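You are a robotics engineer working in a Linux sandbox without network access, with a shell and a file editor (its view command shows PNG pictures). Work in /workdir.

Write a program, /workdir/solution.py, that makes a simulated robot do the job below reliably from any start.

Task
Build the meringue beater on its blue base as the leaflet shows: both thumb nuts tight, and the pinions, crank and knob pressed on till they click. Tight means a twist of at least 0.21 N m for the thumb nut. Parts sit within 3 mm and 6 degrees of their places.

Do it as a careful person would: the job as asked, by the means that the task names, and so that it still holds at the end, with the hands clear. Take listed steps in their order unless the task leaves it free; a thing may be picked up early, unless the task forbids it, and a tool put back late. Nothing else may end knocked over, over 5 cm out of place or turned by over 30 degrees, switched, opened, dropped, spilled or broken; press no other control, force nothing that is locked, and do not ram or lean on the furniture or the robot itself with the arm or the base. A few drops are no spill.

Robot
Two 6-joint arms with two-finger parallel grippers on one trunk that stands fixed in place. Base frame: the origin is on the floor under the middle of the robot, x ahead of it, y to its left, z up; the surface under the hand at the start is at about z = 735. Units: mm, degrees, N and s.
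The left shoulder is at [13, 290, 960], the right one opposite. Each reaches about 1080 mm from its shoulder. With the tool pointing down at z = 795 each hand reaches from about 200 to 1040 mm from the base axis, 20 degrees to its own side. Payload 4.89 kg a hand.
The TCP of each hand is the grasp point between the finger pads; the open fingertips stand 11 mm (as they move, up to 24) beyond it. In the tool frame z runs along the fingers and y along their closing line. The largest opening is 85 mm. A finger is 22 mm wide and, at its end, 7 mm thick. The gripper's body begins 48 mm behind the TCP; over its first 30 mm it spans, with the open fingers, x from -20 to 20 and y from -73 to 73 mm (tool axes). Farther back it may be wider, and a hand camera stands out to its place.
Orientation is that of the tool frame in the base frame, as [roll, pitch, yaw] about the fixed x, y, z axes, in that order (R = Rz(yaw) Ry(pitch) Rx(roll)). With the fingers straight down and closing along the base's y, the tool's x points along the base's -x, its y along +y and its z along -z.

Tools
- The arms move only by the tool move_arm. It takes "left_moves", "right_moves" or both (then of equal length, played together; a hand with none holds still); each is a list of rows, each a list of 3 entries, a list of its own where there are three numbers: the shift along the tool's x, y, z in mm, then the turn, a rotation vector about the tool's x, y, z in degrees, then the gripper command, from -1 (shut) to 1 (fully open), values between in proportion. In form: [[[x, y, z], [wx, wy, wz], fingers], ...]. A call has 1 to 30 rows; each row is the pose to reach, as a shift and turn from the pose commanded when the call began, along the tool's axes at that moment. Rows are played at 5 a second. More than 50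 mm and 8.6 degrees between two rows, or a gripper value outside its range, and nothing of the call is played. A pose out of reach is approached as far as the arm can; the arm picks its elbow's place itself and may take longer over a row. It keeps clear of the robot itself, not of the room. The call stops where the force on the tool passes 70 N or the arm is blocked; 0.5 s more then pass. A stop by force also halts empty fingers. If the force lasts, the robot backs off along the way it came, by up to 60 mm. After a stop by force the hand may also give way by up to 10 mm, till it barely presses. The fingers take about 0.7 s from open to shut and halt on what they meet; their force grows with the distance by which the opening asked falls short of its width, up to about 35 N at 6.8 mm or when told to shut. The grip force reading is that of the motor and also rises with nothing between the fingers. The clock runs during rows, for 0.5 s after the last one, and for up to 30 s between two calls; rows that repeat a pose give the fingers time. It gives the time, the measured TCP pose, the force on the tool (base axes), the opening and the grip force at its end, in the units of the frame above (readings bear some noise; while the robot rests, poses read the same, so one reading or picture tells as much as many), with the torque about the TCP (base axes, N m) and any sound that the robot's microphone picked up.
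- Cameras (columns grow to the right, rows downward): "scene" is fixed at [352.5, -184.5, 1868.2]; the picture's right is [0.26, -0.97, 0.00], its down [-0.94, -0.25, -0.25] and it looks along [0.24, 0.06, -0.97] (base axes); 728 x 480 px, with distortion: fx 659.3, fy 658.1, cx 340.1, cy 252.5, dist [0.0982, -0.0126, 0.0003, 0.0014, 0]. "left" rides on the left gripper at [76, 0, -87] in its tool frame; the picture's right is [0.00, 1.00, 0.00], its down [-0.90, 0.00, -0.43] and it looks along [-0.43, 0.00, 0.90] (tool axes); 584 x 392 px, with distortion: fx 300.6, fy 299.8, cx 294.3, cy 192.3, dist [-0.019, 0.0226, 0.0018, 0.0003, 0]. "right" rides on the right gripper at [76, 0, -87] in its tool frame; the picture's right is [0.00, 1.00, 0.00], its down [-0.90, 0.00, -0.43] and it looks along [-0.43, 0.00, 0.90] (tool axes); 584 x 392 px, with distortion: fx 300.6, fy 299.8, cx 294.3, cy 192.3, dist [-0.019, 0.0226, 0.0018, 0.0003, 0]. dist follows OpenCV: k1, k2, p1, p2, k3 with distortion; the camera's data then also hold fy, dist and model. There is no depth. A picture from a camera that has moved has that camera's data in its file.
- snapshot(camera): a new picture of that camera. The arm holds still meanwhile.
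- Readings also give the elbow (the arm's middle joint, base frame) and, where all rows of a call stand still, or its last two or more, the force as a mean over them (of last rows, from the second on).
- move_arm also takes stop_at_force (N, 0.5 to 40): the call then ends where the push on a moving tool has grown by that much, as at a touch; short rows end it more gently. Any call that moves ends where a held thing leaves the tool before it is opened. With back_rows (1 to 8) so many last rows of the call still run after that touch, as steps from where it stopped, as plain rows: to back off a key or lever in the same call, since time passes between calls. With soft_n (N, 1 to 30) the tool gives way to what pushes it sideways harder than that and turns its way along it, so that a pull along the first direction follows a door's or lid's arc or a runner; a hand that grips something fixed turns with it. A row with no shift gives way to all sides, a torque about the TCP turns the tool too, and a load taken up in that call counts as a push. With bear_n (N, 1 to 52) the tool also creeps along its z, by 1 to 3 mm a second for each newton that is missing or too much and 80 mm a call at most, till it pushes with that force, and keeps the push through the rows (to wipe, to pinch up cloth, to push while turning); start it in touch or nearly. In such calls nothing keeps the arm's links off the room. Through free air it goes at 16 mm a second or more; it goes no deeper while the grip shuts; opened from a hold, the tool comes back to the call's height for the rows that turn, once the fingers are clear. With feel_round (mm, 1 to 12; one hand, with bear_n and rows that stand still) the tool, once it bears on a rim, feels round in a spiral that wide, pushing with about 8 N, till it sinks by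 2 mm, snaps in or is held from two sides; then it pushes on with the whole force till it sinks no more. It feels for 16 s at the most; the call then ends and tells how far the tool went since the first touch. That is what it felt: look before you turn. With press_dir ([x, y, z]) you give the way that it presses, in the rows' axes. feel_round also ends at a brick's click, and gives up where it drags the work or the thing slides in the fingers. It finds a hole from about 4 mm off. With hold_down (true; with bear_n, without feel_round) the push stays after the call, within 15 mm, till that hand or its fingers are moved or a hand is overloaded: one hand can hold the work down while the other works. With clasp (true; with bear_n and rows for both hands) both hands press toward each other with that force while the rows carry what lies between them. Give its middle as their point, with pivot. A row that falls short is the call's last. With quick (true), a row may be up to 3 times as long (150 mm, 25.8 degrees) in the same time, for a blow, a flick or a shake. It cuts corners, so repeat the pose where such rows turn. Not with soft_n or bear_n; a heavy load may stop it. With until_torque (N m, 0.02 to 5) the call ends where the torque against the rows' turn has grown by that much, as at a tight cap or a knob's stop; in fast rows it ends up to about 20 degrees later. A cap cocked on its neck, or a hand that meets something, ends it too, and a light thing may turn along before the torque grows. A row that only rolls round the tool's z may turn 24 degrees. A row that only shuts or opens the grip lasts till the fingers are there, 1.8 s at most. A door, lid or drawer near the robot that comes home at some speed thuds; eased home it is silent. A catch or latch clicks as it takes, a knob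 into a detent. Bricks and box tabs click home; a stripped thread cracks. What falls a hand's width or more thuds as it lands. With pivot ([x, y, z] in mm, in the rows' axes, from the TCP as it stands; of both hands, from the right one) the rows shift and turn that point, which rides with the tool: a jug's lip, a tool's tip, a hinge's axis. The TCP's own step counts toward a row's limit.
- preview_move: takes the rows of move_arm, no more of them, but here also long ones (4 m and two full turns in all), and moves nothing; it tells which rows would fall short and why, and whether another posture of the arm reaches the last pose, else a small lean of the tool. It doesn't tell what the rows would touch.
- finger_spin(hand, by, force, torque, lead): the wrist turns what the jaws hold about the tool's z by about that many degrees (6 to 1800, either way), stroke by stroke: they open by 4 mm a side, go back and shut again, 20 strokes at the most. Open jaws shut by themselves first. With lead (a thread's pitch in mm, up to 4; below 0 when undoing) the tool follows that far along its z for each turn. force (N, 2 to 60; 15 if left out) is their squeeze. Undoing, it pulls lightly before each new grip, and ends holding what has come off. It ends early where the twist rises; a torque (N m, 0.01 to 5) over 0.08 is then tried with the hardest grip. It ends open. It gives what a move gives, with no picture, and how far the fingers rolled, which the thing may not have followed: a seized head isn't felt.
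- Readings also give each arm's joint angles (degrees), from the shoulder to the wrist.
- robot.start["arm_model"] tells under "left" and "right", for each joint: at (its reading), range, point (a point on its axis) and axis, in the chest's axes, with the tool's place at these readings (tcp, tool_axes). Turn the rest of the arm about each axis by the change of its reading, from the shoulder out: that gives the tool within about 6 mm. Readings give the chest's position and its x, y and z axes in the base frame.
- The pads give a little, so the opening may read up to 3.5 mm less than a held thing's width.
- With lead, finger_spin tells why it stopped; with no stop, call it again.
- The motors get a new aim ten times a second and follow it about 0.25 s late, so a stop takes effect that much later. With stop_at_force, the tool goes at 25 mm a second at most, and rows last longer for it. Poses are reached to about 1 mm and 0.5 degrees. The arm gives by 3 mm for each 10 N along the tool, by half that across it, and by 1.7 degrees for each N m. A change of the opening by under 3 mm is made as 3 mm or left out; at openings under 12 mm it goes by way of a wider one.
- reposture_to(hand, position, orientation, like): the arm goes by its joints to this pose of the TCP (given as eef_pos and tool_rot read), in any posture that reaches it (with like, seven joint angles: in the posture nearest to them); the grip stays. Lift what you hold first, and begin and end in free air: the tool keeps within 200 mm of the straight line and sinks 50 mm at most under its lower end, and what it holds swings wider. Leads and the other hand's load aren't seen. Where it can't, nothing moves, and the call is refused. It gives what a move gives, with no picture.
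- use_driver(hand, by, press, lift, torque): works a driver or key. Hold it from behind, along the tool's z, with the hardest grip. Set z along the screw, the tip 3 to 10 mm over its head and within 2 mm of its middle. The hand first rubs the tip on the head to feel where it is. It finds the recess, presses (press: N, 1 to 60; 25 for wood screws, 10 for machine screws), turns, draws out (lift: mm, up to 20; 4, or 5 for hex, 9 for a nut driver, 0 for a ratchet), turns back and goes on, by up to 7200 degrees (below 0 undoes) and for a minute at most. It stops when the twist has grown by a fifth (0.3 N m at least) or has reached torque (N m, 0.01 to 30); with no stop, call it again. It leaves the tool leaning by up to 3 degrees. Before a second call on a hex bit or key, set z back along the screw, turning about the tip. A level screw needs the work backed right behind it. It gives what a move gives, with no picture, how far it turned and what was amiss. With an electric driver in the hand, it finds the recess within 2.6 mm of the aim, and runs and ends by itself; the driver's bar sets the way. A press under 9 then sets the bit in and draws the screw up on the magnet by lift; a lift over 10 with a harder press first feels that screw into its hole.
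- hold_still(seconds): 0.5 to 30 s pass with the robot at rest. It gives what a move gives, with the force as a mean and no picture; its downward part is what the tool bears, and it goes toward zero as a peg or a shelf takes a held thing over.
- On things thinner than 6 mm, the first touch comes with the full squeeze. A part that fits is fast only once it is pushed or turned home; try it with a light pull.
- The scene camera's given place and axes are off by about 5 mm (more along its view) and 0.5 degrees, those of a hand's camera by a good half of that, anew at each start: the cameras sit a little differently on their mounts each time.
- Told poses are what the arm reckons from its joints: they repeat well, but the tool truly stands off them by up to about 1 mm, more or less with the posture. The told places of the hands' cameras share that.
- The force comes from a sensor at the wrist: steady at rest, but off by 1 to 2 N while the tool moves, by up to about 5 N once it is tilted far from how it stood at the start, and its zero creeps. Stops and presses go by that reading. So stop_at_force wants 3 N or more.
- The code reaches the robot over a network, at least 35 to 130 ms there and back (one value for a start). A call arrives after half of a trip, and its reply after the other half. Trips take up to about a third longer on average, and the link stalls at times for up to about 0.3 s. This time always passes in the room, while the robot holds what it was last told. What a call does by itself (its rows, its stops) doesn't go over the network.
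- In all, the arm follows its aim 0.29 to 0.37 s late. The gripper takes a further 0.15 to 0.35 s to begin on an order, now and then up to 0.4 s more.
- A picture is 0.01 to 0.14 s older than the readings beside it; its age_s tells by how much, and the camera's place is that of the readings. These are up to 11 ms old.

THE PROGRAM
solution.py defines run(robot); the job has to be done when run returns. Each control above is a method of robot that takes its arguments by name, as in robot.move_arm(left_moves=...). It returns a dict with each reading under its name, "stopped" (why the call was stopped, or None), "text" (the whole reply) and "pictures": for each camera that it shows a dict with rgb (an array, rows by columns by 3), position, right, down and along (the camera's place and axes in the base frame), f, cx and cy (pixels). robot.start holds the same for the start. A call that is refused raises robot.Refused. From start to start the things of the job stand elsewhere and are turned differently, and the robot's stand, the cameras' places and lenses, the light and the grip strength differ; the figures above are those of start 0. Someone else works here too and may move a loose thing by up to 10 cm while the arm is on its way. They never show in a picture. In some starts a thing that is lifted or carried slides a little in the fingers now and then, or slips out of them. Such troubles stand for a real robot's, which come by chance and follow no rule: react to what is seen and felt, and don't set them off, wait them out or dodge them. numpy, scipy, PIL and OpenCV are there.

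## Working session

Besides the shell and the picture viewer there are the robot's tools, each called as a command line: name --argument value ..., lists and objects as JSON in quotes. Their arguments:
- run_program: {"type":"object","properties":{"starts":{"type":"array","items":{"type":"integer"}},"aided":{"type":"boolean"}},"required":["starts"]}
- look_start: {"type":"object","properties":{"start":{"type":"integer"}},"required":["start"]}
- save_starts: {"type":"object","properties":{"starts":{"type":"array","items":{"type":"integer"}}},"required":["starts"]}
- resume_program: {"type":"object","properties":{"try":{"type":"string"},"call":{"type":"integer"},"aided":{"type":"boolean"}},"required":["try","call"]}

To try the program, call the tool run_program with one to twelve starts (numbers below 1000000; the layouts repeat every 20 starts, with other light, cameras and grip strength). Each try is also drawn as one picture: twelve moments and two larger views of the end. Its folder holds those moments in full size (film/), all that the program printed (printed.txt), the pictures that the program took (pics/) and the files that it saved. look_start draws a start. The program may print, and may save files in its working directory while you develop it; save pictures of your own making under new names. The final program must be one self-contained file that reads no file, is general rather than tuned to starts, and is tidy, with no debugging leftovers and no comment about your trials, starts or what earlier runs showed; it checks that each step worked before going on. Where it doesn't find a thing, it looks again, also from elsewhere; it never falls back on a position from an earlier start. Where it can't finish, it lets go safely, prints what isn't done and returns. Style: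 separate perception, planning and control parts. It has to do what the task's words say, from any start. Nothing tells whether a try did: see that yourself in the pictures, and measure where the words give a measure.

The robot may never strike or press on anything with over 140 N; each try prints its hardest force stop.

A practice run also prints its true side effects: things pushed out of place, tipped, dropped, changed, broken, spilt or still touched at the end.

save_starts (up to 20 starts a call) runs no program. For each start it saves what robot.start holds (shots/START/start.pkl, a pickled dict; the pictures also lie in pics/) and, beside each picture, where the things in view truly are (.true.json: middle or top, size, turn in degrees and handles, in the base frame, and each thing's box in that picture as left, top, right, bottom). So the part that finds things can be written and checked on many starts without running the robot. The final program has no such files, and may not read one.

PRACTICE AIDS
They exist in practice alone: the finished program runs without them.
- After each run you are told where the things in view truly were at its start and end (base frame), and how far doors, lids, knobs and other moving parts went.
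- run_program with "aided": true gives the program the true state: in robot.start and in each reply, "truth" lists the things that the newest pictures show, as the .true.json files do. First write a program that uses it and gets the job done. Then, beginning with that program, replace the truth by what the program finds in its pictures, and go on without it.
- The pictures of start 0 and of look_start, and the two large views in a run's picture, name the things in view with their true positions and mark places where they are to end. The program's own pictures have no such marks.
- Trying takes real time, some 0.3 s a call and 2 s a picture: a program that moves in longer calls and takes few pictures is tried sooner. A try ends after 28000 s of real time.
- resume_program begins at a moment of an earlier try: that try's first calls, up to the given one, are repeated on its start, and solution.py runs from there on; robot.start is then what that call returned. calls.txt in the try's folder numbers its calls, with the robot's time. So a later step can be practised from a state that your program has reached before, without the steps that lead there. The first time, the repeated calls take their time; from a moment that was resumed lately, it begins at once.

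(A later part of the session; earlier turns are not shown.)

```bash
cd /workdir && sed -n 1880,2676p solution.py | head -c 29000
```

```text
    """The loose part that has to be moved before this one can be brought to its seat, or None."""
    near = [other for other in scene.bodies if other is not body and other.loose]
    near.sort(key=lambda other: other.distance(apply(body.pose, body.kind.shape.skin)).min())
    for count in range(1, 4):
        if next_move(scene, arms, body, seat, ignore=near[:count]):
            return near[count - 1]
    return None


def move_aside(scene, arms, body):
    """A carry that takes a part to a free place on the bench, or None."""
    step = next(step for step in STEPS if step.kind is body.kind)
    return next_move(scene, arms, body, Spot(scene.base.pose @ shift(*step.seat), step.rise, seat=True), aside=True)


def plan_drag(scene, arms, body):
    """A slide of a flat part, under the shut fingertips, to a place with room round it; or None."""
    others, moves = [other for other in scene.bodies if other is not body], []
    for arm in arms if body.kind.drag else ():
        cost, tool = stance(scene, arm, body, Spot(body.pose), body.kind.drag)
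        for distance, angle in product((30, 50, 80, 120), range(0, 360, 20)) if tool is not None else ():
            path = np.array([shift(*apply(turn(z=angle), (way, 0, 0))) for way in np.linspace(0, distance, 13)])
            points = spread(path, load_balls(body.kind, body.pose))
            free = gaps_to(others, points, np.zeros(points.shape[1]))
            if (free.min() > min(free[0], 3) - 0.5 and free[-1] > 15 and scene.bench.to_edge(points).min() > 30
                    and gaps(scene, arm, path @ tool, 0, [body])[0].min() > 1):
                moves.append(Move(cost + distance / 20 - min(free[-1], 40) / 5, body, arm, body.kind.drag, tool,
                                  Spot(path[-1] @ body.pose, rise=0)))
    return cheapest(moves)


def plan_turnover(scene, arms, body):
    """The next carry toward leaning the bridge on one end, its other face uppermost; or None.
    As the hand sinks on, that end slides away and the other one swivels between the pads."""
    def cost(spot):
        return min(stance(scene, arm, body, spot, grip)[0] for arm, grip in product(arms, BRIDGE.turning))

    flats = [shift(*place) @ turn(z=angle) for place, angle in product(free_places(scene, body), range(0, 360, 30))]
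    leanings = [shift(-22 * side) @ lying(BRIDGE.shape, turn(y=240 * side)) for side in (1, -1)]
    return cheapest(next_move(scene, arms, body, min((Spot(T @ leaning, settled=T) for T in flats), key=cost))
                    for leaning in leanings if flats)


def plan_step(scene, arms, step):
    """The next carry toward a step of the leaflet, or None."""
    seat = Spot(scene.seat(step), step.rise, seat=True)
    parts = [body for body in scene.all(step.kind) if body.loose]
    blockers = filter(None, (blocker(scene, arms, body, seat) for body in parts))
    overturned = step.kind is BRIDGE and scene.bridge_overturned and len(scene.shunned) < TURNOVER_ATTEMPTS
    return (cheapest(plan_turnover(scene, arms, body) for body in parts if overturned)
            or cheapest(next_move(scene, arms, body, seat) for body in parts)
            or cheapest(move_aside(scene, arms, body) for body in blockers)
            or cheapest(plan_drag(scene, arms, body) for body in parts))


def hemmed_in(scene, arms):
    """The parts that would be hard to take once the beater has grown beside them."""
    result = []
    for body in scene.bodies:
        turns = [index for index, step in enumerate(STEPS) if step.kind is body.kind]
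        if turns and norm((body.middle - scene.base.middle)[:2]) < 220:
            later = copy(scene)
            later.bodies = [other for other in scene.bodies if not other.loose]
            later.bodies += [Body(step.kind, scene.base.pose @ shift(*step.seat)) for step in STEPS[:turns[-1]]]
            if all(stance(later, arm, body, Spot(body.pose), grip)[0] > AWKWARD
                   for arm, grip in product(arms, body.kind.grips)):
                result.append(body)
    return result


def out_of_reach(arms, base):
    """How far the base's pose puts the farthest press or turn beyond the reach of an upright hand."""
    tools = np.array([base @ shift(*step.seat) @ shift(z=step.rise + 2) @ inverse(grip.held)
                      for step in STEPS for grip in (step.press, step.screw) if grip])
    return np.min([norm(arm.coordinates(tools)[:, 1:3]) - arm.STRETCH for arm in arms], axis=0).max()


def tow_goal(scene, arms):
    """The nearest pose of the base in which all of the beater is within reach."""
    for distance, angle in product(range(4, 150, 2), (0, 15, -15, 30, -30, 45, -45)):
        goal = shift(*apply(turn(z=angle), (-distance, 0, 0))) @ scene.base.pose
        if out_of_reach(arms, goal) < -4:
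            break
    return goal


def plan_tow(scene, arms, goal):
    """A pull on the post that is farthest from its place at the goal, or on the leading one; or None."""
    base, moves = scene.base, []
    for arm, grip in product(arms, BASE.grips):
        post, tool = apply(base.pose, grip.point), base.pose @ inverse(grip.held)
        way = (apply(goal, grip.point) - post) * (1, 1, 0)
        spot = Spot(shift(*way) @ base.pose, rise=0)
        if norm(way) > 3.5 and gaps(scene, arm, tool[None], grip.opening)[0] > 2:
            cost = sum(stance(scene, arm, base, end, grip, scene.beater)[0] for end in (Spot(base.pose), spot))
            merit = norm(way) + 0.1 * (post - base.middle) @ unit(way) + 8 * abs(tool[:3, 1] @ unit(way))
            moves.append(Move(cost - merit, base, arm, grip, tool, spot))
    return cheapest(moves)


def plan_hold(scene, arms, step, choice):
    """The best of the given grips on a part that is on the beater, with its arm and tool pose; or None."""
    body, moves = scene.built[step.name], []
    spot = Spot(shift(*body.pose[:3, 3]) @ turn(z=heading(body.pose)), rise=5, seat=True)
    for arm, grip in product(arms, choice):
        cost, tool = stance(scene, arm, body, spot, grip, [scene.built.get(step.host)])
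        moves.append(Move(cost + grip.risk, body, arm, grip, tool, spot))
    return cheapest(moves)


# ----------------------------------------------------------------------------
# Control: one arm with its gripper and camera
# ----------------------------------------------------------------------------

ROWS_PER_CALL = 30
TOUCH = 6.0                 # N; a guarded move ends at this push
PRESS_FORCES = (20, 30, 40, 47, 52)
BEDDING_FORCES = (30, 40, 50)
NUT_TORQUE, NUT_PITCH = 0.3, 1.25


class Trouble(Exception):
    """Something did not go as planned."""


class Slip(Trouble):
    """What the hand held has left it."""


class Hand:
    def __init__(self, robot, name, side):
        self.robot, self.name, self.arm = robot, name, Arm(side)
        self.mount, self.mount_quality = NOMINAL_MOUNT, 0.0
        self.load = self.grip = self.held = None
        self.clicked = False
        self.read(robot.start)
        self.opening = FULL_OPENING

    def read(self, reply):
        angles = reply[f'{self.name}_tool_rot']
        self.tool = pose(reply[f'{self.name}_eef_pos'], Rotation.from_euler('xyz', angles, degrees=True).as_matrix())
        self.width = reply[f'{self.name}_width']
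        self.force = np.array(reply[f'{self.name}_ft_force'])
        self.stopped = reply.get('stopped')
        self.clicked |= any(sound in str(reply.get('heard')) for sound in ('snap', 'click'))
        if self.load:
            self.load.pose = self.tool @ self.held

    def holds(self, grip):
        return max(grip.width - 4, 1) < self.width < grip.width + 3

    def play(self, poses, **options):
        """Moves through closely spaced poses. Returns whether it got to the last one."""
        fingers = float(np.clip(2 * self.opening / FULL_OPENING - 1, -1, 1))
        for first in range(0, len(poses), ROWS_PER_CALL):
            steps = [inverse(self.tool) @ T for T in poses[first:first + ROWS_PER_CALL]]
            rows = [[step[:3, 3].tolist(), rotation_vector(step).tolist(), fingers] for step in steps]
            self.read(self.robot.move_arm(**{f'{self.name}_moves': rows}, **options))
            if self.load and not self.holds(self.grip):
                raise Slip(f'the {self.load.kind.name} slipped out of the fingers')
            if self.stopped:
                return False
        return True

    def rows_to(self, target, step):
        way = inverse(self.tool) @ target
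        count = int(max(norm(way[:3, 3]) / step, norm(rotation_vector(way)) / ROW_TURN)) + 1
        return [blend(self.tool, target, (k + 1) / count) for k in range(count)]

    def off(self, target):
        return norm((target - self.tool)[:3, 3])

    def follow(self, rows):
        """Moves through rows that should touch nothing, and comes to rest."""
        arrived = self.play(rows + rows[-1:])
        if arrived and self.off(rows[-1]) > 1.5:
            arrived = self.play([self.tool] * 2) and self.play(self.rows_to(rows[-1], 8))
        if not arrived or self.off(rows[-1]) > 4:
            raise Trouble(f'the {self.name} hand was held up on its way')

    def move(self, target, step=8.0):
        self.follow(self.rows_to(target, step))

    def feel(self, target, step=4.0, force=TOUCH):
        """Moves straight toward a pose until it touches something. Returns how far short it stays."""
        self.play(self.rows_to(target, step) + [target], stop_at_force=force)
        return self.off(target)

    def bear(self, force, rows=6, **options):
        """Pushes straight down with a force."""
        self.play([self.tool] * rows, bear_n=force, press_dir=(-UP @ self.tool[:3, :3]).tolist(), **options)

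    def sink(self, force):
        """Pushes straight down with a force for as long as the tool gives way."""
        for _ in range(8):
            before = self.tool[2, 3]
            self.bear(force)
            if before - self.tool[2, 3] < 2:
                break

    def slide(self, way):
        """Moves sideways while it bears on what lies under the fingertips."""
        self.play([self.tool] * 3 + self.rows_to(shift(*way) @ self.tool, 4), bear_n=8)

    def set_jaws(self, opening):
        if abs(opening - self.opening) > 1:
            self.opening = opening
            self.play([self.tool] * 3)

    def take(self, body, grip):
        """Shuts the fingers on a body, which centres it between them."""
        x, _, z = apply(inverse(self.tool) @ body.pose, grip.point) - apply(grip.held, grip.point)
        self.set_jaws(0)
        if not self.holds(grip):
            raise Trouble(f'the fingers missed the {body.kind.name}')
        self.load, self.grip, self.held = body, grip, shift(x, 0, z) @ grip.held

    def let_go(self):
        self.load = None
        self.set_jaws(self.grip.opening)

    def press_home(self):
        """Pushes harder and harder until something has clicked."""
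        for force in PRESS_FORCES:
            self.bear(force, rows=8)
            if self.clicked:
                break

    def twist(self, degrees):
        """Turns what stands between the open fingers, as far as it goes lightly."""
        self.set_jaws(0)
        target = self.tool @ turn(z=degrees)
        self.play(self.rows_to(target, 8) + [target], until_torque=0.15)
        self.let_go()

    def spin(self, degrees):
        """Screws down what lies between the fingers. Returns whether it came tight."""
        self.read(self.robot.finger_spin(hand=self.name, by=degrees, force=15, torque=NUT_TORQUE, lead=NUT_PITCH))
        self.opening = self.width
        return 'torque' in (self.stopped or '')

    def shoot(self):
        data = self.robot.snapshot(camera=self.name)['pictures'][self.name]
        return Picture(data, self.tool, self.mount, self.width)

    def calibrate(self, pictures):
        """Learns how the camera sits from pictures of the open hand, and returns them corrected."""
        mount, quality = find_mount([picture.data for picture in pictures])
        if quality > self.mount_quality:
            self.mount, self.mount_quality = mount, quality
        return [Picture(picture.data, picture.tool, self.mount, picture.opening) for picture in pictures]


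# ----------------------------------------------------------------------------
# The job: look, take, set in, check
# ----------------------------------------------------------------------------

SURVEY_X, SURVEY_Y, SURVEY_Z = (350, 610, 840), 230, 1060
ATTEMPTS = 14
PROBES = [(0, 0), (1.6, 0), (-1.6, 0), (0, 1.4), (0, -1.4), (3.2, 0), (-3.2, 0)]    # along the view, and across it
LONGEST_SLIDE = 28.0        # a part hangs at most this much lower in the fingers than believed
CRANK_SKEW = 2.0            # the crank is turned back where it points farther off than this
ARM_GIVE = 4.0              # a pulling hand lags this far behind its aim


class Job:
    def __init__(self, robot):
        self.robot, self.scene = robot, Scene()
        self.hands = [Hand(robot, 'left', 1), Hand(robot, 'right', -1)]
        self.arms = [hand.arm for hand in self.hands]
        self.goal = pose()      # of the latest way that a hand set out on
        self.surveys = 0
        self.finished = []      # the steps whose part has clicked or come tight
        self.done = []

    # -- getting about --

    def hand_of(self, move):
        return self.hands[self.arms.index(move.arm)]

    def router(self, hand):
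        return Router(self.scene, hand.arm, hand.width, hand.load, hand.held)

    def travel(self, hand, goal, opening):
        self.goal = goal
        if opening < hand.opening:
            hand.set_jaws(opening)
        rows = self.router(hand).rows(hand.tool, goal)
        if rows is None:
            raise Trouble(f'the {hand.name} hand has no free way')
        hand.follow(rows)
        hand.set_jaws(opening)

    def park(self, hand):
        home = shift(310, 450 * hand.arm.side, 1080) @ turn(y=180)
        if hand.off(home) > 10:
            self.travel(hand, home, FULL_OPENING)

    def go(self, hand, goal, opening):
        """Brings a hand to a pose, once the other one is out of its way."""
        for other in self.hands:
            if other is not hand:
                self.park(other)
        self.travel(hand, goal, opening)

    def back_off(self, hand):
        """Draws the open hand back along its fingers."""
        away = hand.arm.backed_off(hand.tool)
        hand.play(hand.rows_to(hand.arm.nearest(hand.tool @ shift(z=-STRAIGHT)), 5))
        hand.move(away, 12)

    # -- looking --

    def look(self, body, distance, hand=None, count=1):
        """Pictures of a body from about that distance, from different sides."""
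        marks = apply(body.pose, body.kind.shape.skin[::len(body.kind.shape.skin) // 30 + 1])
        ignore = self.scene.beater if body.kind is BASE else [body]
        options = [(cost + 6 * (hand not in (None, each)), each, tool) for each in self.hands
                   for cost, tool in viewpoints(self.scene, each.arm, body.middle, distance, marks, ignore)]
        pictures = []
        for _, each, tool in sorted(options, key=lambda option: option[0]):
            eye = (tool @ each.mount)[:3, 3]
            if len(pictures) < count and all(norm(eye - picture.eye) > 0.4 * distance for picture in pictures):
                if Router(self.scene, each.arm, FULL_OPENING).rows(each.tool, tool):
                    self.go(each, tool, FULL_OPENING)
                    pictures.append(each.shoot())
                    hand = each
        if not pictures:
            raise Trouble(f'no camera gets a view of the {body.kind.name}')
        return pictures

    def locate(self, body, hand=None):
        """Looks closely at a body on the bench, and round about if it has gone. Returns the pictures."""
        if body.kind is BASE:
            return self.find_beater(hand)
        near = 130 + 0.55 * body.kind.shape.size
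        for distance in (near, 300, near):
            pictures = self.look(body, distance, hand, count=2)
            T, before = find_near(self.scene, body, pictures, self.scene.others(body)), body.middle
            if T is not None:
                self.scene.put(body, T)
                if distance == near and norm(body.middle - before) < 40:
                    return pictures
            elif distance != near:
                break
        self.scene.forget(body)
        raise Trouble(f'the {body.kind.name} is not where it was')

    def bench_pictures(self):
        """Pictures of the whole bench from above, with the hands turned differently each time."""
        roll, pictures = (0, 60, -60)[self.surveys % 3], []
        self.surveys += 1
        for hand in self.hands:
            shots = []
            for x in SURVEY_X:
                tool = shift(x, SURVEY_Y * hand.arm.side, SURVEY_Z) @ turn(z=roll * hand.arm.side) @ turn(y=180)
                self.go(hand, hand.arm.nearest(tool), FULL_OPENING)
                shots.append(hand.shoot())
            pictures += hand.calibrate(shots)
        return pictures

    def pick_out(self, kind, pictures):
        """Adds to the scene the lacking things of a kind that the pictures show; doubtful ones after a closer look."""
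        scene, looked_at = self.scene, []
        known = scene.surer_than(kind)
        for score, T in scene.detect(scene.overview(pictures, *WHOLE_AREA, known), kind, known):
            body, known = Body(kind, T), scene.surer_than(kind)
            if scene.lacks(kind) and score >= 0.6 * kind.sure and not overlaps(body, known + looked_at):
                if score < kind.sure and len(looked_at) < 3:
                    looked_at.append(body)
                    T = None
                    with suppress(Trouble):
                        T = find_near(scene, body, self.look(body, 230, count=2), known)
                elif score < kind.sure:
                    break
                if T is not None:
                    scene.discover(body, T)

    def survey(self):
        """Looks for everything that is lacking."""
        scene = self.scene
        try:
            scene.floor = BENCH_Z + scene.unknown_height()
            pictures = self.bench_pictures()
            if scene.lacks(LEAFLET):
                scene.bench = find_bench(Overview(pictures, *WHOLE_AREA))
            for kind in filter(scene.lacks, SEARCH_ORDER):
                scene.floor = BENCH_Z + scene.unknown_height()
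                self.pick_out(kind, pictures)
        finally:
            scene.floor = BENCH_Z
        return pictures

    def find_beater(self, hand=None):
        """Finds the beater after it has been moved."""
        pictures = self.look(self.scene.base, 330, hand, count=2)
        if not (find_beater(self.scene, pictures) or track_beater(self.scene, pictures)):
            raise Trouble('the beater is not where it was')
        return pictures

    def sight(self, hand, step=None):
        """Checks, from where the hand is, how its load and the beater stand."""
        picture, scene = hand.shoot(), self.scene
        if hand.load:
            hand.held = seen_in_hand(picture, hand.load.kind, hand.held, hand.grip.point)
            hand.load.pose = hand.tool @ hand.held
            if norm(rotation_vector(inverse(hand.grip.held) @ hand.held)) > 12:
                hand.grip = replace(hand.grip, held=hand.held)
                raise Trouble(f'the {hand.load.kind.name} has swung in the fingers')
        if step and not find_seat(scene, step, [picture]):
            scene.beater_lost = True
            raise Trouble('the beater is not where it was')

    def close_ups(self, hand, body):
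        """Two pictures of a part of the beater."""
        return self.look(body, 150 + 0.55 * body.kind.shape.size, hand, count=2)

    def inspect_seat(self, hand, step):
        """Looks at the place for a step's part from above."""
        if not find_seat(self.scene, step, self.close_ups(hand, self.scene.built.get(step.host, self.scene.base))):
            self.find_beater(hand)

    def inspect_part(self, hand, body):
        """Pictures of a part on the beater, to which the beater's pose has been fitted."""
        pictures = self.close_ups(hand, body)
        return pictures if track_beater(self.scene, pictures) else self.find_beater(hand)

    def crank_angle(self, hand=None):
        """Looks how far the crank is turned from the line of the posts."""
        crank = self.scene.built['crank']
        refit_host(self.scene, STEP_NAMED['knob'], self.inspect_part(hand, crank))
        return wrap(heading(crank.pose) - heading(self.scene.base.pose))

    # -- handling --

    def grasp(self, hand, move):
        """Finds the body of a planned move precisely and shuts the hand on it."""
        scene, body, grip = self.scene, move.body, move.grip
        pictures = self.locate(body, hand)
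        pick = stance(scene, hand.arm, body, Spot(body.pose), grip)[1]
        if pick is None or body.loose and not lifts_freely(scene, body):
            raise Trouble(f'the {body.kind.name} cannot be taken that way')
        self.go(hand, hand.arm.backed_off(pick), grip.opening)
        motion = refit_loose(scene, body, hand.shoot(), pictures)
        if motion is None:
            raise Trouble(f'the {body.kind.name} has moved')
        body.pose, pick = motion @ body.pose, motion @ pick
        self.close_in(hand, pick, grip)
        hand.take(body, grip.spun(inverse(pick) @ body.pose))

    def close_in(self, hand, tool, grip):
        """Brings the open fingers round a part, feeling its way."""
        hand.grip = grip
        if hand.feel(tool @ shift(z=-STRAIGHT), 5) > 3 or hand.feel(tool, 3) > 2.5:
            raise Trouble('the fingers met something on their way in')

    def carry(self, move, step=None):
        """Takes a part and sets it down on the bench or into the beater."""
        hand = self.hand_of(move)
        if move.spot.seat and move.grip.lean > 20:
            self.inspect_seat(hand, step)
        self.grasp(hand, move)
        hand.move(self.router(hand).lift_off(hand.tool), 4)
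        if move.spot.seat:
            self.set_in(hand, step, self.hover_over_seat(hand, step))
        elif move.body.kind is BRIDGE and move.spot.settled is not None:
            self.hover(hand, move.spot, 45)
            self.leave(hand)
            self.locate(move.body, hand)
        else:
            self.set_down(hand, move.spot)

    def drag(self, move):
        """Slides a part along the bench under the shut fingertips."""
        hand, body = self.hand_of(move), move.body
        self.go(hand, hand.arm.backed_off(move.pick), 0)
        hand.feel(move.pick @ shift(z=-10), 5)
        hand.feel(move.pick @ shift(z=6), 1.5)
        hand.slide((move.spot.pose - body.pose)[:3, 3])
        self.back_off(hand)
        self.scene.put(body, move.spot.pose)
        self.locate(body, hand)

    def hover(self, hand, spot, height):
        """Brings the load over a spot. Returns the turn about its axis with which it goes there."""
        tool = stance(self.scene, hand.arm, hand.load, spot, hand.grip)[1]
        if tool is None:
            raise Trouble(f'the {hand.load.kind.name} cannot be set down that way')
        aim = tool @ hand.grip.held
        self.go(hand, hand.arm.nearest(shift(z=height) @ aim @ inverse(hand.held)), 0)
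        return inverse(spot.pose) @ aim

    def hover_over_seat(self, hand, step):
        """The same for the load's seat, with a look at both."""
        spot = Spot(self.scene.seat(step), step.rise, seat=True)
        spin = self.hover(hand, spot, max(step.rise + 22, 205 - step.seat[2]))
        self.sight(hand, step)
        return spin

    def set_down(self, hand, spot):
        body = hand.load
        aim = spot.pose @ self.hover(hand, spot, 45)
        self.sight(hand)
        hand.feel(shift(z=8) @ aim @ inverse(hand.held), 5)
        hand.feel(shift(z=-3) @ aim @ inverse(hand.held), 1.5, 4)
        if body.pose[2, 3] > aim[2, 3] + LONGEST_SLIDE:
            raise Trouble('something lies where the part was to be set down')
        hand.let_go()
        self.scene.put(body, aim if spot.settled is None else spot.settled)
        self.back_off(hand)

    def leave(self, hand):
        """Lowers the load as it hangs, till it touches or the arm has no more room, and lets go of it."""
        body = hand.load
        hand.play(self.router(hand).sinking_rows(hand.tool), stop_at_force=4)
        hand.let_go()
        self.scene.drop(body)
        self.back_off(hand)

    def set_in(self, hand, step, spin):
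        """Lowers the held part onto its seat and lets go of it."""
        body = hand.load
        try:
            if not any(self.lower(hand, step, spin, probe) for probe in (PROBES if step.probe else [(0, 0)] * 3)):
                raise Trouble(f'the {step.name} does not go in')
        except Slip:
            body.pose = self.scene.seat(step) @ spin
        hand.let_go()
        self.scene.build_in(step, body)
        self.back_off(hand)

    def lower(self, hand, step, spin, probe):
        """One go at sinking the held part from just above the beater. Returns whether it sank."""
        ahead = unit((hand.tool @ hand.mount)[:3, 2] * (1, 1, 0))
        offset = probe[0] * ahead + probe[1] * np.cross(UP, ahead)

        def tool(height):
            return shift(*(offset + height * UP)) @ self.scene.seat(step) @ spin @ inverse(hand.held)

        def height():
            return (hand.load.pose - self.scene.seat(step))[2, 3]

        hand.feel(tool(step.rise), 5)
        self.sight(hand, step)
        hand.feel(tool(step.rise - 3))
        hand.feel(tool(-4), 2 if step.rise < 70 else 4, 4 if step.probe else TOUCH)
        if height() > step.slack:
            hand.sink(6 if step.probe else 10)
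        if height() > step.slack and not step.probe:
            hand.bear(10, feel_round=3)
        if height() <= step.slack and not (step.probe and height() < -3):
            return True
        hand.feel(shift(z=step.rise - height()) @ hand.tool, 3, 15)
        return False

    def reach_for(self, step, choice):
        """Brings a hand to just above a part on the beater. Returns the hand, its pose on the part, and the grip."""
        body = self.scene.built[step.name]
        move = plan_hold(self.scene, self.arms, step, choice)
        if move is None:
            self.bring_within_reach()
            raise Trouble(f'no hand reaches the {step.name}')
        hand, before = self.hand_of(move), body.pose
        self.go(hand, hand.arm.backed_off(move.pick), move.grip.opening)
        self.sight(hand, step)
        return hand, shift(*(body.pose - before)[:3, 3]) @ move.pick, move.grip

    def set_in_anew(self, step):
        """Takes a part that has stuck on its way down, and lowers it again."""
        hand, tool, grip = self.reach_for(step, step.kind.grips)
        body = self.scene.built[step.name]
        self.close_in(hand, tool, grip)
        hand.take(body, grip.spun(inverse(tool) @ body.pose))
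        self.scene.take_out(step)
        self.set_in(hand, step, turn(z=heading(body.pose) - heading(self.scene.base.pose) if body.kind.round else 0))
        return hand

    def check_seated(self, hand, step, slack):
        """Looks whether a step's part sits in its place, at most `slack` too high. Raises if it has gone."""
        scene, body = self.scene, self.scene.built[step.name]
        if shows_built(scene, step, [hand.shoot()]) and sits_well(scene, step, slack):
            return True
        if not shows_built(scene, step, self.inspect_part(hand, body)):
            scene.take_out(step)
            scene.drop(body)
            self.finished = [other for other in self.finished if other is not step]
            raise Trouble(f'the {step.name} is not on the beater')
        return sits_well(scene, step, slack)

    def touch(self, step, grip):
        """Sets the fingertips on a step's part. Returns the hand."""
        hand, tool, _ = self.reach_for(step, [grip])
        home = shift(z=(self.scene.seat(step) - self.scene.built[step.name].pose)[2, 3]) @ tool
        hand.feel(tool @ shift(z=-10), 5)
        hand.feel(home @ shift(z=6), 1.5)
        if not -4 < (hand.tool - home)[2, 3] < step.slack + 4:
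            raise Trouble(f'the fingertips missed the {step.name}')
        return hand

    def bed_in(self, step):
        """Pushes a snug part down, harder and from another side each time that it stays high."""
        for force in BEDDING_FORCES:
            hand = self.touch(step, step.bed)
            self.scene.shunned.append(self.goal)
            hand.sink(force)
            self.back_off(hand)
            if self.check_seated(hand, step, 1.5):
                break

    def press(self, step):
        hand = self.touch(step, step.press)
        hand.press_home()
        self.back_off(hand)
        if not any(each.clicked for each in self.hands):
            raise Trouble(f'the {step.name} did not click')
        return hand

    def screw(self, step):
        hand,
```

```bash
cd /workdir && sed -n '/def screw(self, step)/,$p' solution.py
```

```text
    def screw(self, step):
        hand, tool, grip = self.reach_for(step, [step.screw])
        self.close_in(hand, tool, grip)
        tight = any(hand.spin(720) for _ in range(6))
        body = self.scene.built[step.name]
        body.pose = shift(z=(hand.tool - tool)[2, 3]) @ body.pose
        self.back_off(hand)
        if not tight:
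            raise Trouble(f'the {step.name} did not come tight')
        return hand

    def square_crank(self):
        """Turns the crank back along the bridge, as the leaflet has it, if it has swung off."""
        angle = self.crank_angle()
        for _ in range(3):
            if abs(angle) > CRANK_SKEW:
                hand, tool, grip = self.reach_for(STEP_NAMED['crank'], [g for g in CRANK.grips if tilt(g.held) > 179])
                self.close_in(hand, tool, grip)
                hand.twist(angle)
                self.back_off(hand)
                angle = self.crank_angle(hand)

    # -- the steps --

    def take_stock(self):
        """Finds all things, and which side of the base is its front."""
        pictures = self.survey()
        if any(self.scene.lacks(kind) for kind in SEARCH_ORDER):
            pictures += self.survey()
        if self.scene.lacks(BASE):
            raise Trouble('the base is not to be found')
        base = self.scene.base
        evidence = front_evidence(base, pictures, self.scene.others(base))
        if abs(evidence) < 0.2:
            evidence += front_evidence(base, self.look(base, 240, count=3), self.scene.others(base))
        if evidence < 0:
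            base.pose = base.pose @ turn(z=180)

    def bring_within_reach(self):
        """Draws the base nearer where the hands could not press or screw on it."""
        scene = self.scene
        goal = tow_goal(scene, self.arms)
        for _ in range(5):
            move = out_of_reach(self.arms, scene.base.pose) > 1 and (
                plan_tow(scene, self.arms, goal) or plan_tow(scene, self.arms, tow_goal(scene, self.arms)))
            if not move:
                break
            hand, way = self.hand_of(move), (move.spot.pose - scene.base.pose)[:3, 3]
            self.grasp(hand, move)
            hand.feel(shift(*(way + ARM_GIVE * unit(way))) @ hand.tool, 2, 35)
            hand.let_go()
            self.back_off(hand)
            self.find_beater(hand)

    def make_room(self):
        """Moves the parts that the growing beater would hem in."""
        for body in hemmed_in(self.scene, self.arms):
            move = move_aside(self.scene, self.arms, body)
            if move:
                self.carry(move)

    def bring(self, step):
        """Brings a step's part to its seat, by way of the bench where need be. Returns the hand that did."""
        scene, looked = self.scene, False
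        for _ in range(8):
            move = plan_step(scene, self.arms, step)
            if move and move.grip is step.kind.drag:
                self.drag(move)
            elif move:
                self.carry(move, step)
                if move.spot.seat:
                    return self.hand_of(move)
            elif looked:
                break
            elif scene.lacks(step.kind):
                self.survey()
            else:
                self.locate(next(body for body in scene.all(step.kind) if body.loose))
            looked = not move
        raise Trouble(f'the {step.kind.name} cannot be found or taken')

    def fit_part(self, step):
        """Does one step of the leaflet, or what is left of it."""
        hand = self.hands[0] if step.name in self.scene.built else self.bring(step)
        if not self.check_seated(hand, step, step.slack + 1.5):
            if step in self.finished or not self.check_seated(self.set_in_anew(step), step, step.slack + 2.5):
                raise Trouble(f'the {step.name} does not sit in its place')
        if step.bed:
            self.bed_in(step)
        if step.press or step.screw:
            hand = self.press(step) if step.press else self.screw(step)
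            self.finished.append(step)
            if not self.check_seated(hand, step, 5.5 if step.press else 3.5):
                raise Trouble(f'the {step.name} is not down on its seat')

    def put_away(self, hand):
        """Sets the held part down on a free place of the bench, squarely if it can."""
        scene, body = self.scene, hand.load
        hand.feel(hand.arm.nearest(shift(z=25) @ hand.tool), 4, 15)
        move = cheapest(Move(cost + spot.risk, body, hand.arm, hand.grip, tool, spot)
                        for spot in bench_spots(scene, body)
                        for cost, tool in [stance(scene, hand.arm, body, spot, hand.grip)])
        if move:
            return self.set_down(hand, move.spot)
        router = self.router(hand)
        for place in free_places(scene, body):
            goal = shift(*(place - body.middle)[:2], CARRY_HEIGHT - router.underside(hand.tool[None])[0]) @ hand.tool
            if router.rows(hand.tool, goal):
                self.go(hand, goal, 0)
                return self.leave(hand)
        raise Trouble('there is no free place on the bench')

    def recover(self):
        """Leaves both hands empty and clear of things, and finds what has been lost."""
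        scene = self.scene
        for hand in self.hands:
            body = hand.load
            if body and body.loose and hand.holds(hand.grip):
                self.put_away(hand)
            elif body:
                hand.let_go()
                if body.loose:
                    scene.drop(body)
            if min(gaps(scene, hand.arm, hand.tool[None], hand.width, leeway=5))[0] < 15:
                hand.set_jaws(max(hand.grip.opening if hand.grip else 0, hand.opening))
                self.back_off(hand)
            if body and body.loose:
                self.locate(body, hand)
        if scene.beater_lost:
            self.find_beater()
            scene.beater_lost = False

    def persist(self, action, *arguments):
        """Tries an action again and again, tidying up after each trouble and shunning what led to it."""
        self.scene.shunned.clear()
        for attempt in range(ATTEMPTS):
            try:
                if attempt:
                    self.recover()
                return action(*arguments)
            except Exception as trouble:
                reason = str(trouble) if isinstance(trouble, Trouble) else repr(trouble)
                print(f'Trouble: {reason}.')
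                self.scene.shunned.append(self.goal)
        raise Trouble(reason)

    def build(self):
        self.persist(self.take_stock)
        self.persist(self.bring_within_reach)
        with suppress(Trouble):
            self.persist(self.make_room)
        for step in STEPS:
            for hand in self.hands:
                hand.clicked = False
            self.persist(self.fit_part, step)
            self.done.append(step)
            if step.kind in (CRANK, KNOB):
                with suppress(Trouble):
                    self.persist(self.square_crank)

    def stand_clear(self):
        """Leaves both hands empty and out of the way. A part that finds no better place is set straight down."""
        with suppress(Trouble):
            self.persist(self.recover)
        for hand in self.hands:
            with suppress(Trouble):
                if hand.load:
                    self.leave(hand)
                self.persist(self.park, hand)


def run(robot):
    job = Job(robot)
    try:
        job.build()
    except Trouble as trouble:
        print(f'Gave up: {trouble}.')
    job.stand_clear()
    missing = [step.name for step in STEPS if step not in job.done]
    print(f'Not done: {", ".join(missing)}.' if missing else 'The beater is built.')
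```

```bash
cd /workdir && cat > q1.py <<'E'
import cv2,numpy as np,sys
def g(run,names,n,out,s=1.0):
    ims=[]
    for k in names:
        im=cv2.imread(f'runs/{run}/pics/{k}.png'); im=cv2.resize(im,None,fx=s,fy=s); cv2.putText(im,k,(3,14),0,0.5,(0,255,255),1); ims.append(im)
    while len(ims)%n: ims.append(np.zeros_like(ims[0]))
    cv2.imwrite(out,np.vstack([np.hstack(ims[i:i+n]) for i in range(0,len(ims),n)]))
if __name__=='__main__':
    g('048_start390',['032_left','041_left','047_left','051_left','054_left','061_right'],3,'tmp/a.png',0.9)
    g('048_start399',['381_right','391_right','393_right','395_right','397_right','399_right','401_right','404_right','406_right','409_right','415_right','424_right','426_right','428_right','430_right','433_right','442_right','444_right','447_right','449_right'],4,'tmp/b.png',0.75)
E
python3 q1.py
```

```text
(no output)
```

View /workdir/tmp/a.png

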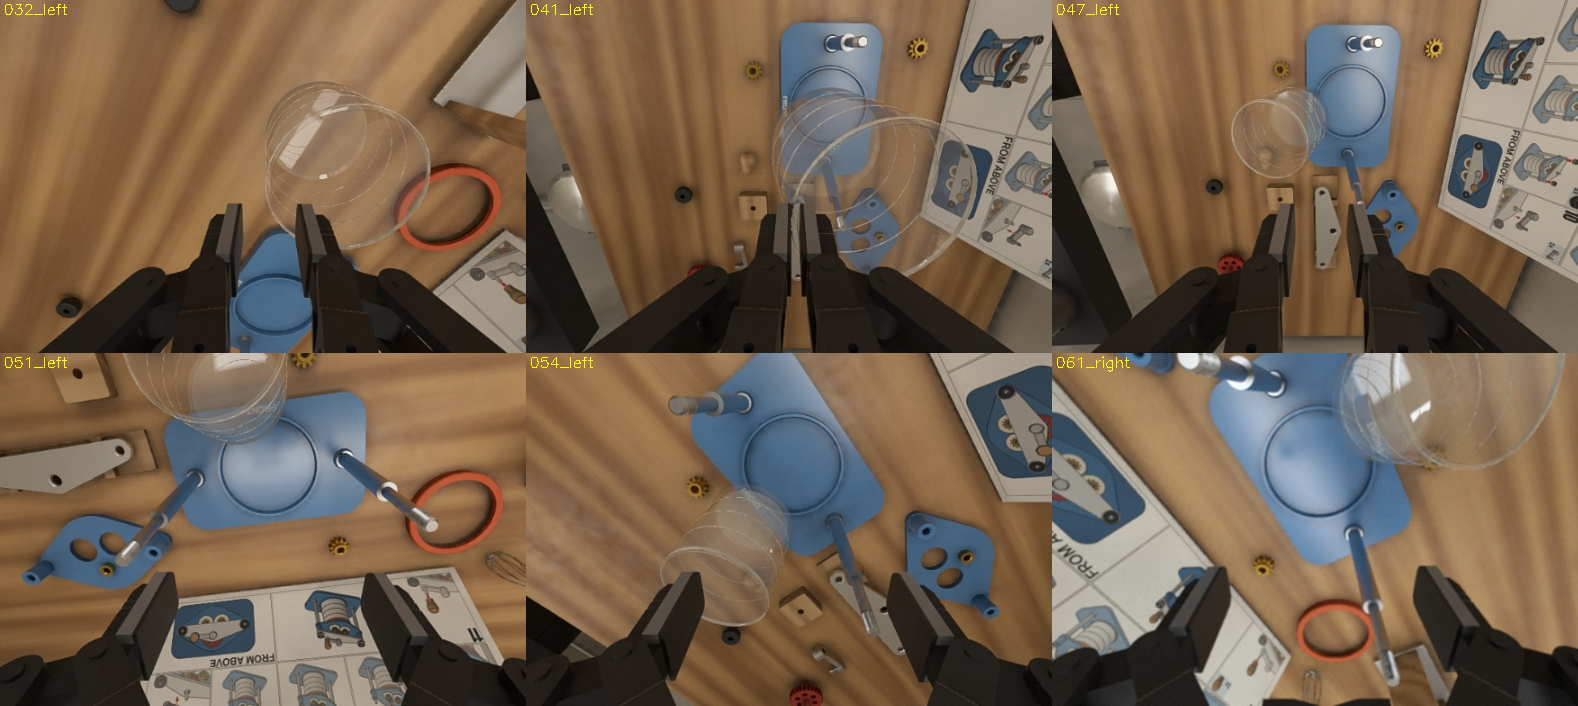

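View /workdir/tmp/b.png

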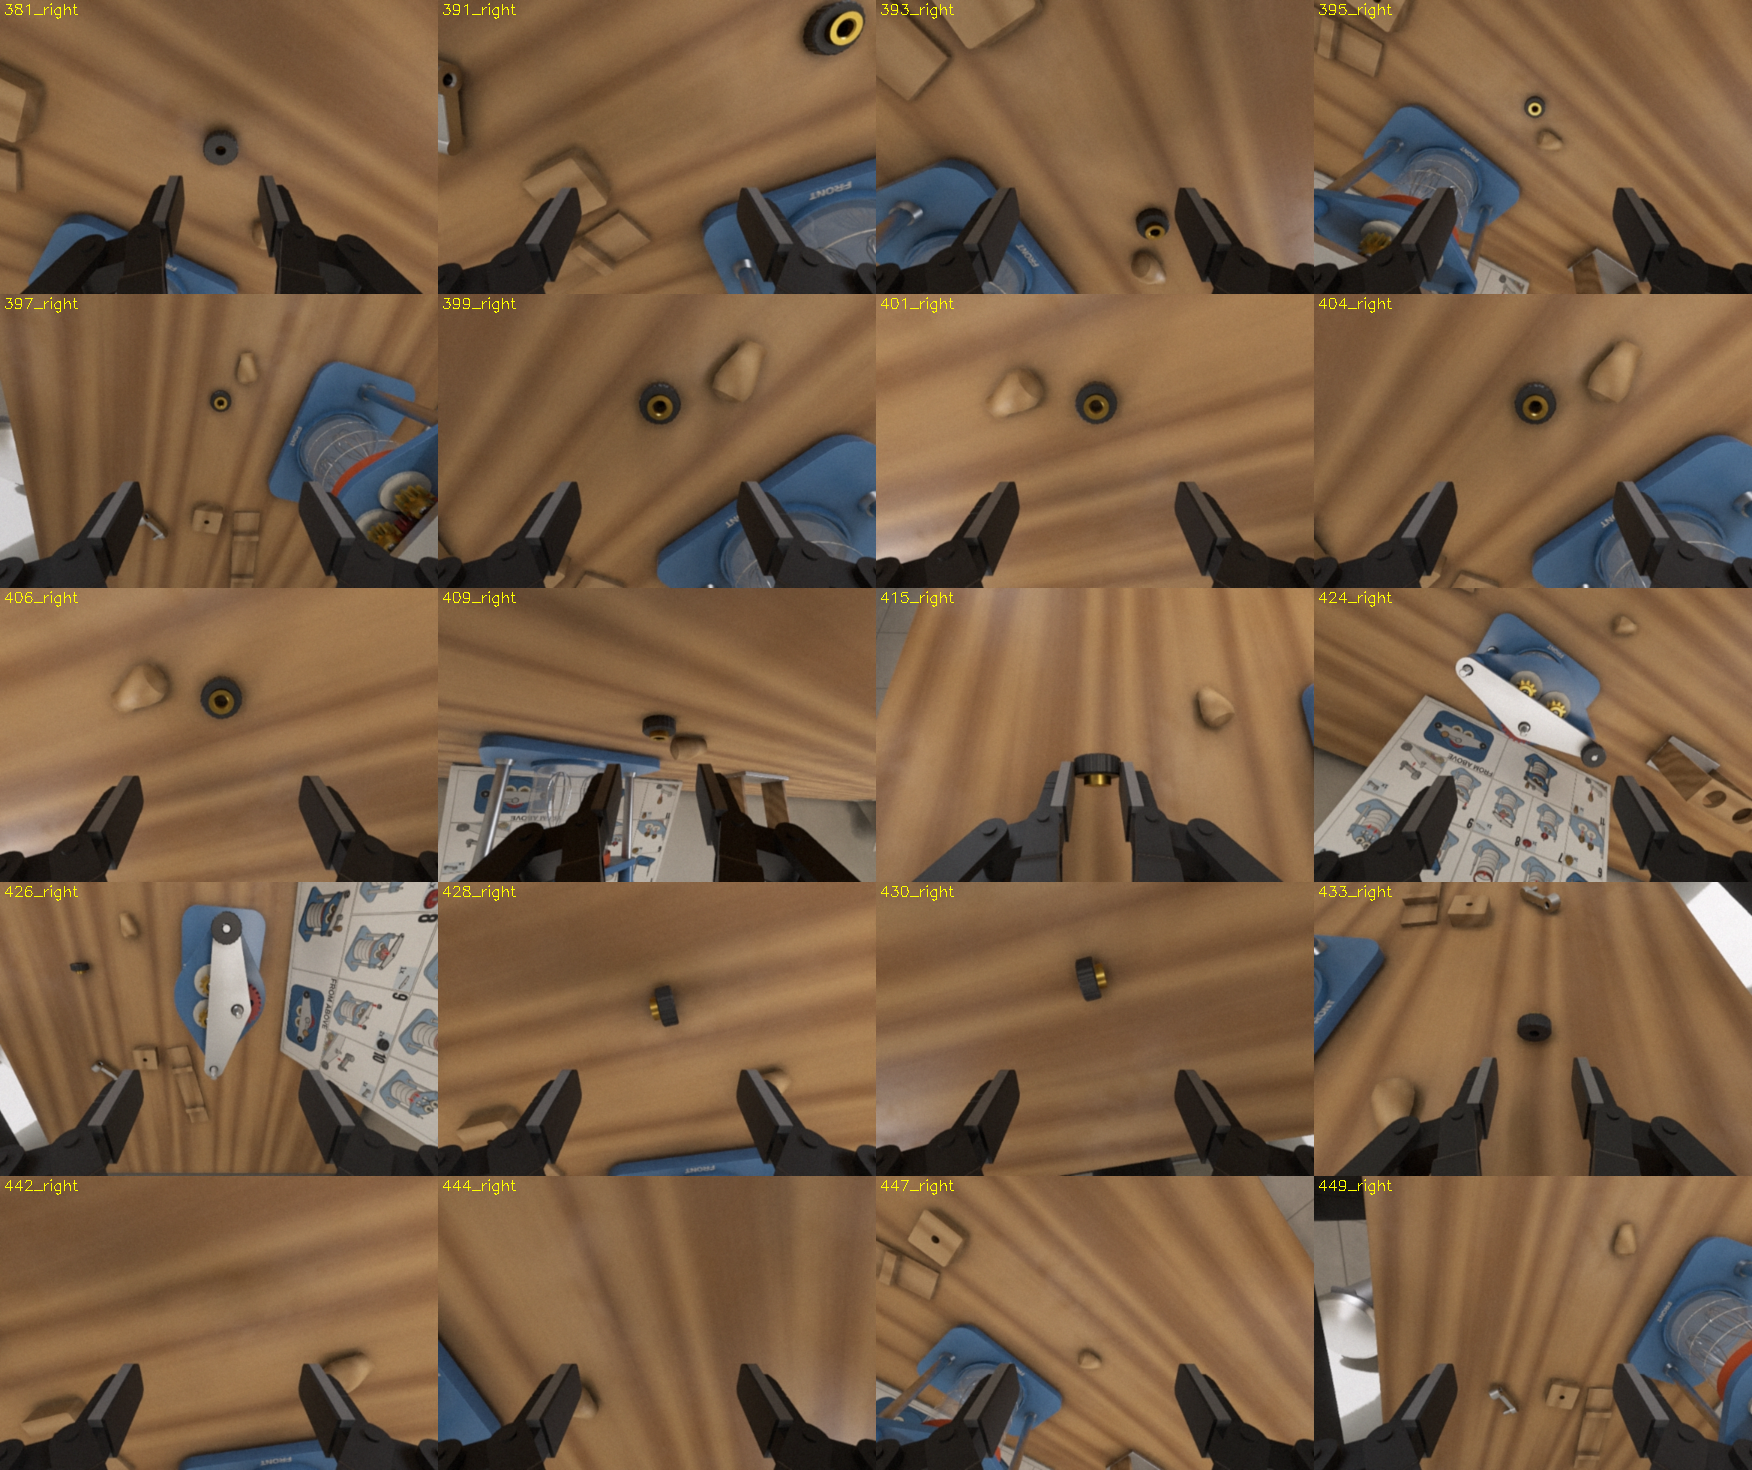

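```bash
cd /workdir && python3 -c "
from q1 import g
g('048_start399',['454_left','456_left','458_left','463_right','465_right','467_right','473_left','475_left','477_left','482_right','484_right','486_right'],3,'tmp/b.png',1)
"; cat runs/048_start399/printed.txt | head -20; awk 'NR>=385 && NR<=410' runs/048_start399/calls.txt; cat src/36_fallen.py
```

```text
Trouble: the nut slipped out of the fingers.
Trouble: the nut slipped out of the fingers.
Trouble: the nut is not where it was.
Trouble: the nut cannot be found or taken.
Trouble: the nut cannot be found or taken.
Trouble: the nut cannot be found or taken.
Trouble: the nut cannot be found or taken.
Trouble: the nut cannot be found or taken.
Trouble: the nut cannot be found or taken.
Trouble: the nut cannot be found or taken.
Trouble: the nut cannot be found or taken.
Trouble: no camera gets a view of the nut.
Trouble: no camera gets a view of the nut.
Trouble: no camera gets a view of the nut.
Gave up: no camera gets a view of the nut.
Not done: right thumb nut, crank, knob.
385 987.4 s move_arm
386 989.6 s move_arm
387 991.2 s move_arm
388 993.5 s move_arm
389 995.8 s move_arm
390 997.6 s move_arm
391 1002.1 s move_arm
392 1003.9 s move_arm
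393 1004.0 s snapshot
394 1007.5 s move_arm
395 1007.5 s snapshot
396 1012.8 s move_arm
397 1012.9 s snapshot
398 1017.1 s move_arm
399 1017.2 s snapshot
400 1024.4 s move_arm
401 1025.4 s move_arm
402 1026.3 s move_arm
403 1028.8 s move_arm
404 1028.9 s snapshot
405 1031.2 s move_arm
406 1031.3 s snapshot
407 1033.4 s move_arm
408 1033.5 s snapshot
409 1037.7 s move_arm
410 1038.8 s move_arm
# ----------------------------------------------------------------------------
# Perception, part 3: finding a part that has fallen
# ----------------------------------------------------------------------------


def coloured_points(overview, kind, others):
    """Points of the space over an overview, outside the known bodies, that show a kind's colour."""
    spans = [np.arange(0, length, 5.0) for length in (*(4 * CELL * overview.blocks), 200)]
    points = np.stack(np.meshgrid(*spans), -1).reshape(len(spans[1]), -1, 3) + (*overview.corner, BENCH_Z + 3)
    points = points[overview.colour_at(kind.colour, points) > 0.4]
    for other in others:
        points = points[other.distance(points, 2) > 2]
    return points


def coloured_poses(overview, kind, points):
    """Distinct poses, the best first, in which a thing's skin shows its colour; climbed to from random ones."""
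    random, shape = np.random.default_rng(0), kind.shape
    skin = shape.skin[random.permutation(len(shape.skin))[:70]] - shape.middle

    def scores(turns, middles):
        placed = middles[:, None] + skin @ turns.transpose(0, 2, 1)
        return (overview.colour_at(kind.colour, placed) - (placed[..., 2] < BENCH_Z - 2)).mean(1)

    turns = Rotation.from_quat(random.normal(size=(6000, 4))).as_matrix()
    middles = random.choice(points, 6000) - (turns @ random.choice(skin, 6000)[..., None])[..., 0]
    best = np.argsort(-scores(turns, middles))[:120]
    for stride in shape.size * np.geomspace(0.12, 0.015, 9):
        steps = random.normal(size=(2, 120, 30, 3)) * (np.arange(30) > 0)[:, None] * stride
        turns = Rotation.from_rotvec(steps[0].reshape(-1, 3) * 2.5 / shape.size).as_matrix() @ turns[best].repeat(30, 0)
        middles = middles[best].repeat(30, 0) + steps[1].reshape(-1, 3) / 2
        found = scores(turns, middles)
        best = found.reshape(120, 30).argmax(1) + 30 * np.arange(120)
    poses, axes = [], slice(2 if kind.round else 0, 3)
    for index in sorted(best, key=lambda index: -found[index]):
        T = pose(middles[index], turns[index])
        if all(norm((T - kept)[:3, 3]) > shape.size / 4 or np.abs((T - kept)[:3, axes]).max() > 0.2 for kept in poses):
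            poses.append(T)
    return [T @ shift(*-shape.middle) for T in poses]


def slanted(kind, T):
    """A pose, and those near it in which the thing lies aslant, with one side on something else."""
    low, high = kind.shape.bounds
    x, y = np.degrees(np.arcsin(np.minimum(15 / (high - low)[1::-1], 0.4)))
    floor = apply(T, kind.shape.skin)[:, 2].min()
    floor = floor if floor > BENCH_Z + 2 * PLATE_Z else BENCH_Z
    poses = [T @ about(kind.shape.middle, turn(*angles)) for angles in ((x, 0), (-x, 0), (0, y), (0, -y))]
    return [T] + [shift(z=floor - apply(guess, kind.shape.skin)[:, 2].min()) @ guess for guess in poses]


def fit_freely(kind, T, pictures, others):
    """The support and the pose near T that fit the pictures best. The support is docked for the freedom of
    the fit, the more so the smaller the thing is, and where nothing is known to hold it up."""
    T = search(kind, T, pictures, others, 6)[0]
    T = fit([Body(kind, T)], pictures, np.array([4, 4, 5, 5, 5, 6]), others, (6, 4, 3, 2, 1.5, 1.5)) @ T
    skin = apply(T, kind.shape.skin)
    held_up = any(other.distance(skin, 3).min() < 2.5 for other in others)
    impossible = skin[:, 2].min() < BENCH_Z - 2 or overlaps(Body(kind, T), others)
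    return support(kind, T, pictures, others) - (3 if held_up else 10) / kind.shape.size - impossible, T


def best_fit(kind, fits, pictures, others):
    """Of supports and poses, the likeness, support and pose that edges and colours bear out best."""
    return max(((likeness(kind, T, pictures, others), backing, T) for backing, T in fits),
               key=lambda option: option[0] / 2 + option[1])


def detect_anyhow(overview, kind, others):
    """The score and pose of a thing of this kind in any pose at all, if its edges clearly bear that out."""
    points = coloured_points(overview, kind, others)
    guesses = [(T, nearest_pictures(overview.pictures, Body(kind, T), others))
               for T in (coloured_poses(overview, kind, points)[:12] if len(points) else ())]
    fits = [fit_freely(kind, T, pictures, others) for T, pictures in guesses if len(pictures) > 1]
    colour, backing, T = best_fit(kind, fits, overview.pictures, others) if fits else (0, 0, None)
    return [(colour + backing, T)] if backing > 0.38 else []


def borne(body, others):
    """Whether a body rests on the bench, or on or by a part of the beater."""
    floor = apply(body.pose, body.kind.shape.skin)[:, 2].min()
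    under = np.array([[*body.middle[:2], floor - 3]])
    return floor < BENCH_Z + 2 or any(other.distance(under)[0] < body.kind.shape.size / 4
                                      for other in others if other.built_in)


def detect_landed(overview, kind, others):
    """Scores and poses of things that lie any way up on the bench or the beater, flat or aslant."""
    rough = [(score, Body(kind, T), rest) for rest in kind.landings for score, T in candidates(overview, kind, rest, 4)]
    rough = [item for item in rough if borne(item[1], others)]
    found = []
    while rough and len(found) < 4:
        score, first, _ = max(rough, key=lambda item: item[0])
        here = [item for item in rough if norm(item[1].middle - first.middle) < 10 + kind.shape.size / 3]
        rough = [item for item in rough if item not in here and item[0] > 0.25 * score]
        pictures = nearest_pictures(overview.pictures, first, others)
        if pictures:
            fits = [settle(kind, body.pose, pictures, others, *doubts(kind, rest))
                    for _, body, rest in sorted(here, key=lambda item: -item[0])[:9]]
            fits = sorted(fits, key=lambda option: option[0] + likeness(kind, option[1], pictures, others) / 2)[-2:]
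            fits += [fit_freely(kind, guess, pictures, others) for _, T in fits for guess in slanted(kind, T)]
            colour, backing, T = best_fit(kind, fits, pictures, others)
            backing = min(backing, support(kind, T, nearest_pictures(overview.pictures, Body(kind, T), others), others))
            found.append((min(score + 0.2 * bool(kind.marks), colour + 0.2, 6 * backing) + backing, T))
    return found


def detect_fallen(overview, kind, others):
    """Scores and poses, the best first, of things of a kind that has fallen."""
    found = [(score, T) for score, T in detect_landed(overview, kind, others) if not overlaps(Body(kind, T), others)]
    if kind.colour not in ('glass', 'rough') and all(score < kind.sure + 0.2 for score, _ in found):
        found += detect_anyhow(overview, kind, others)
    return sorted(found, key=lambda item: -item[0])
```

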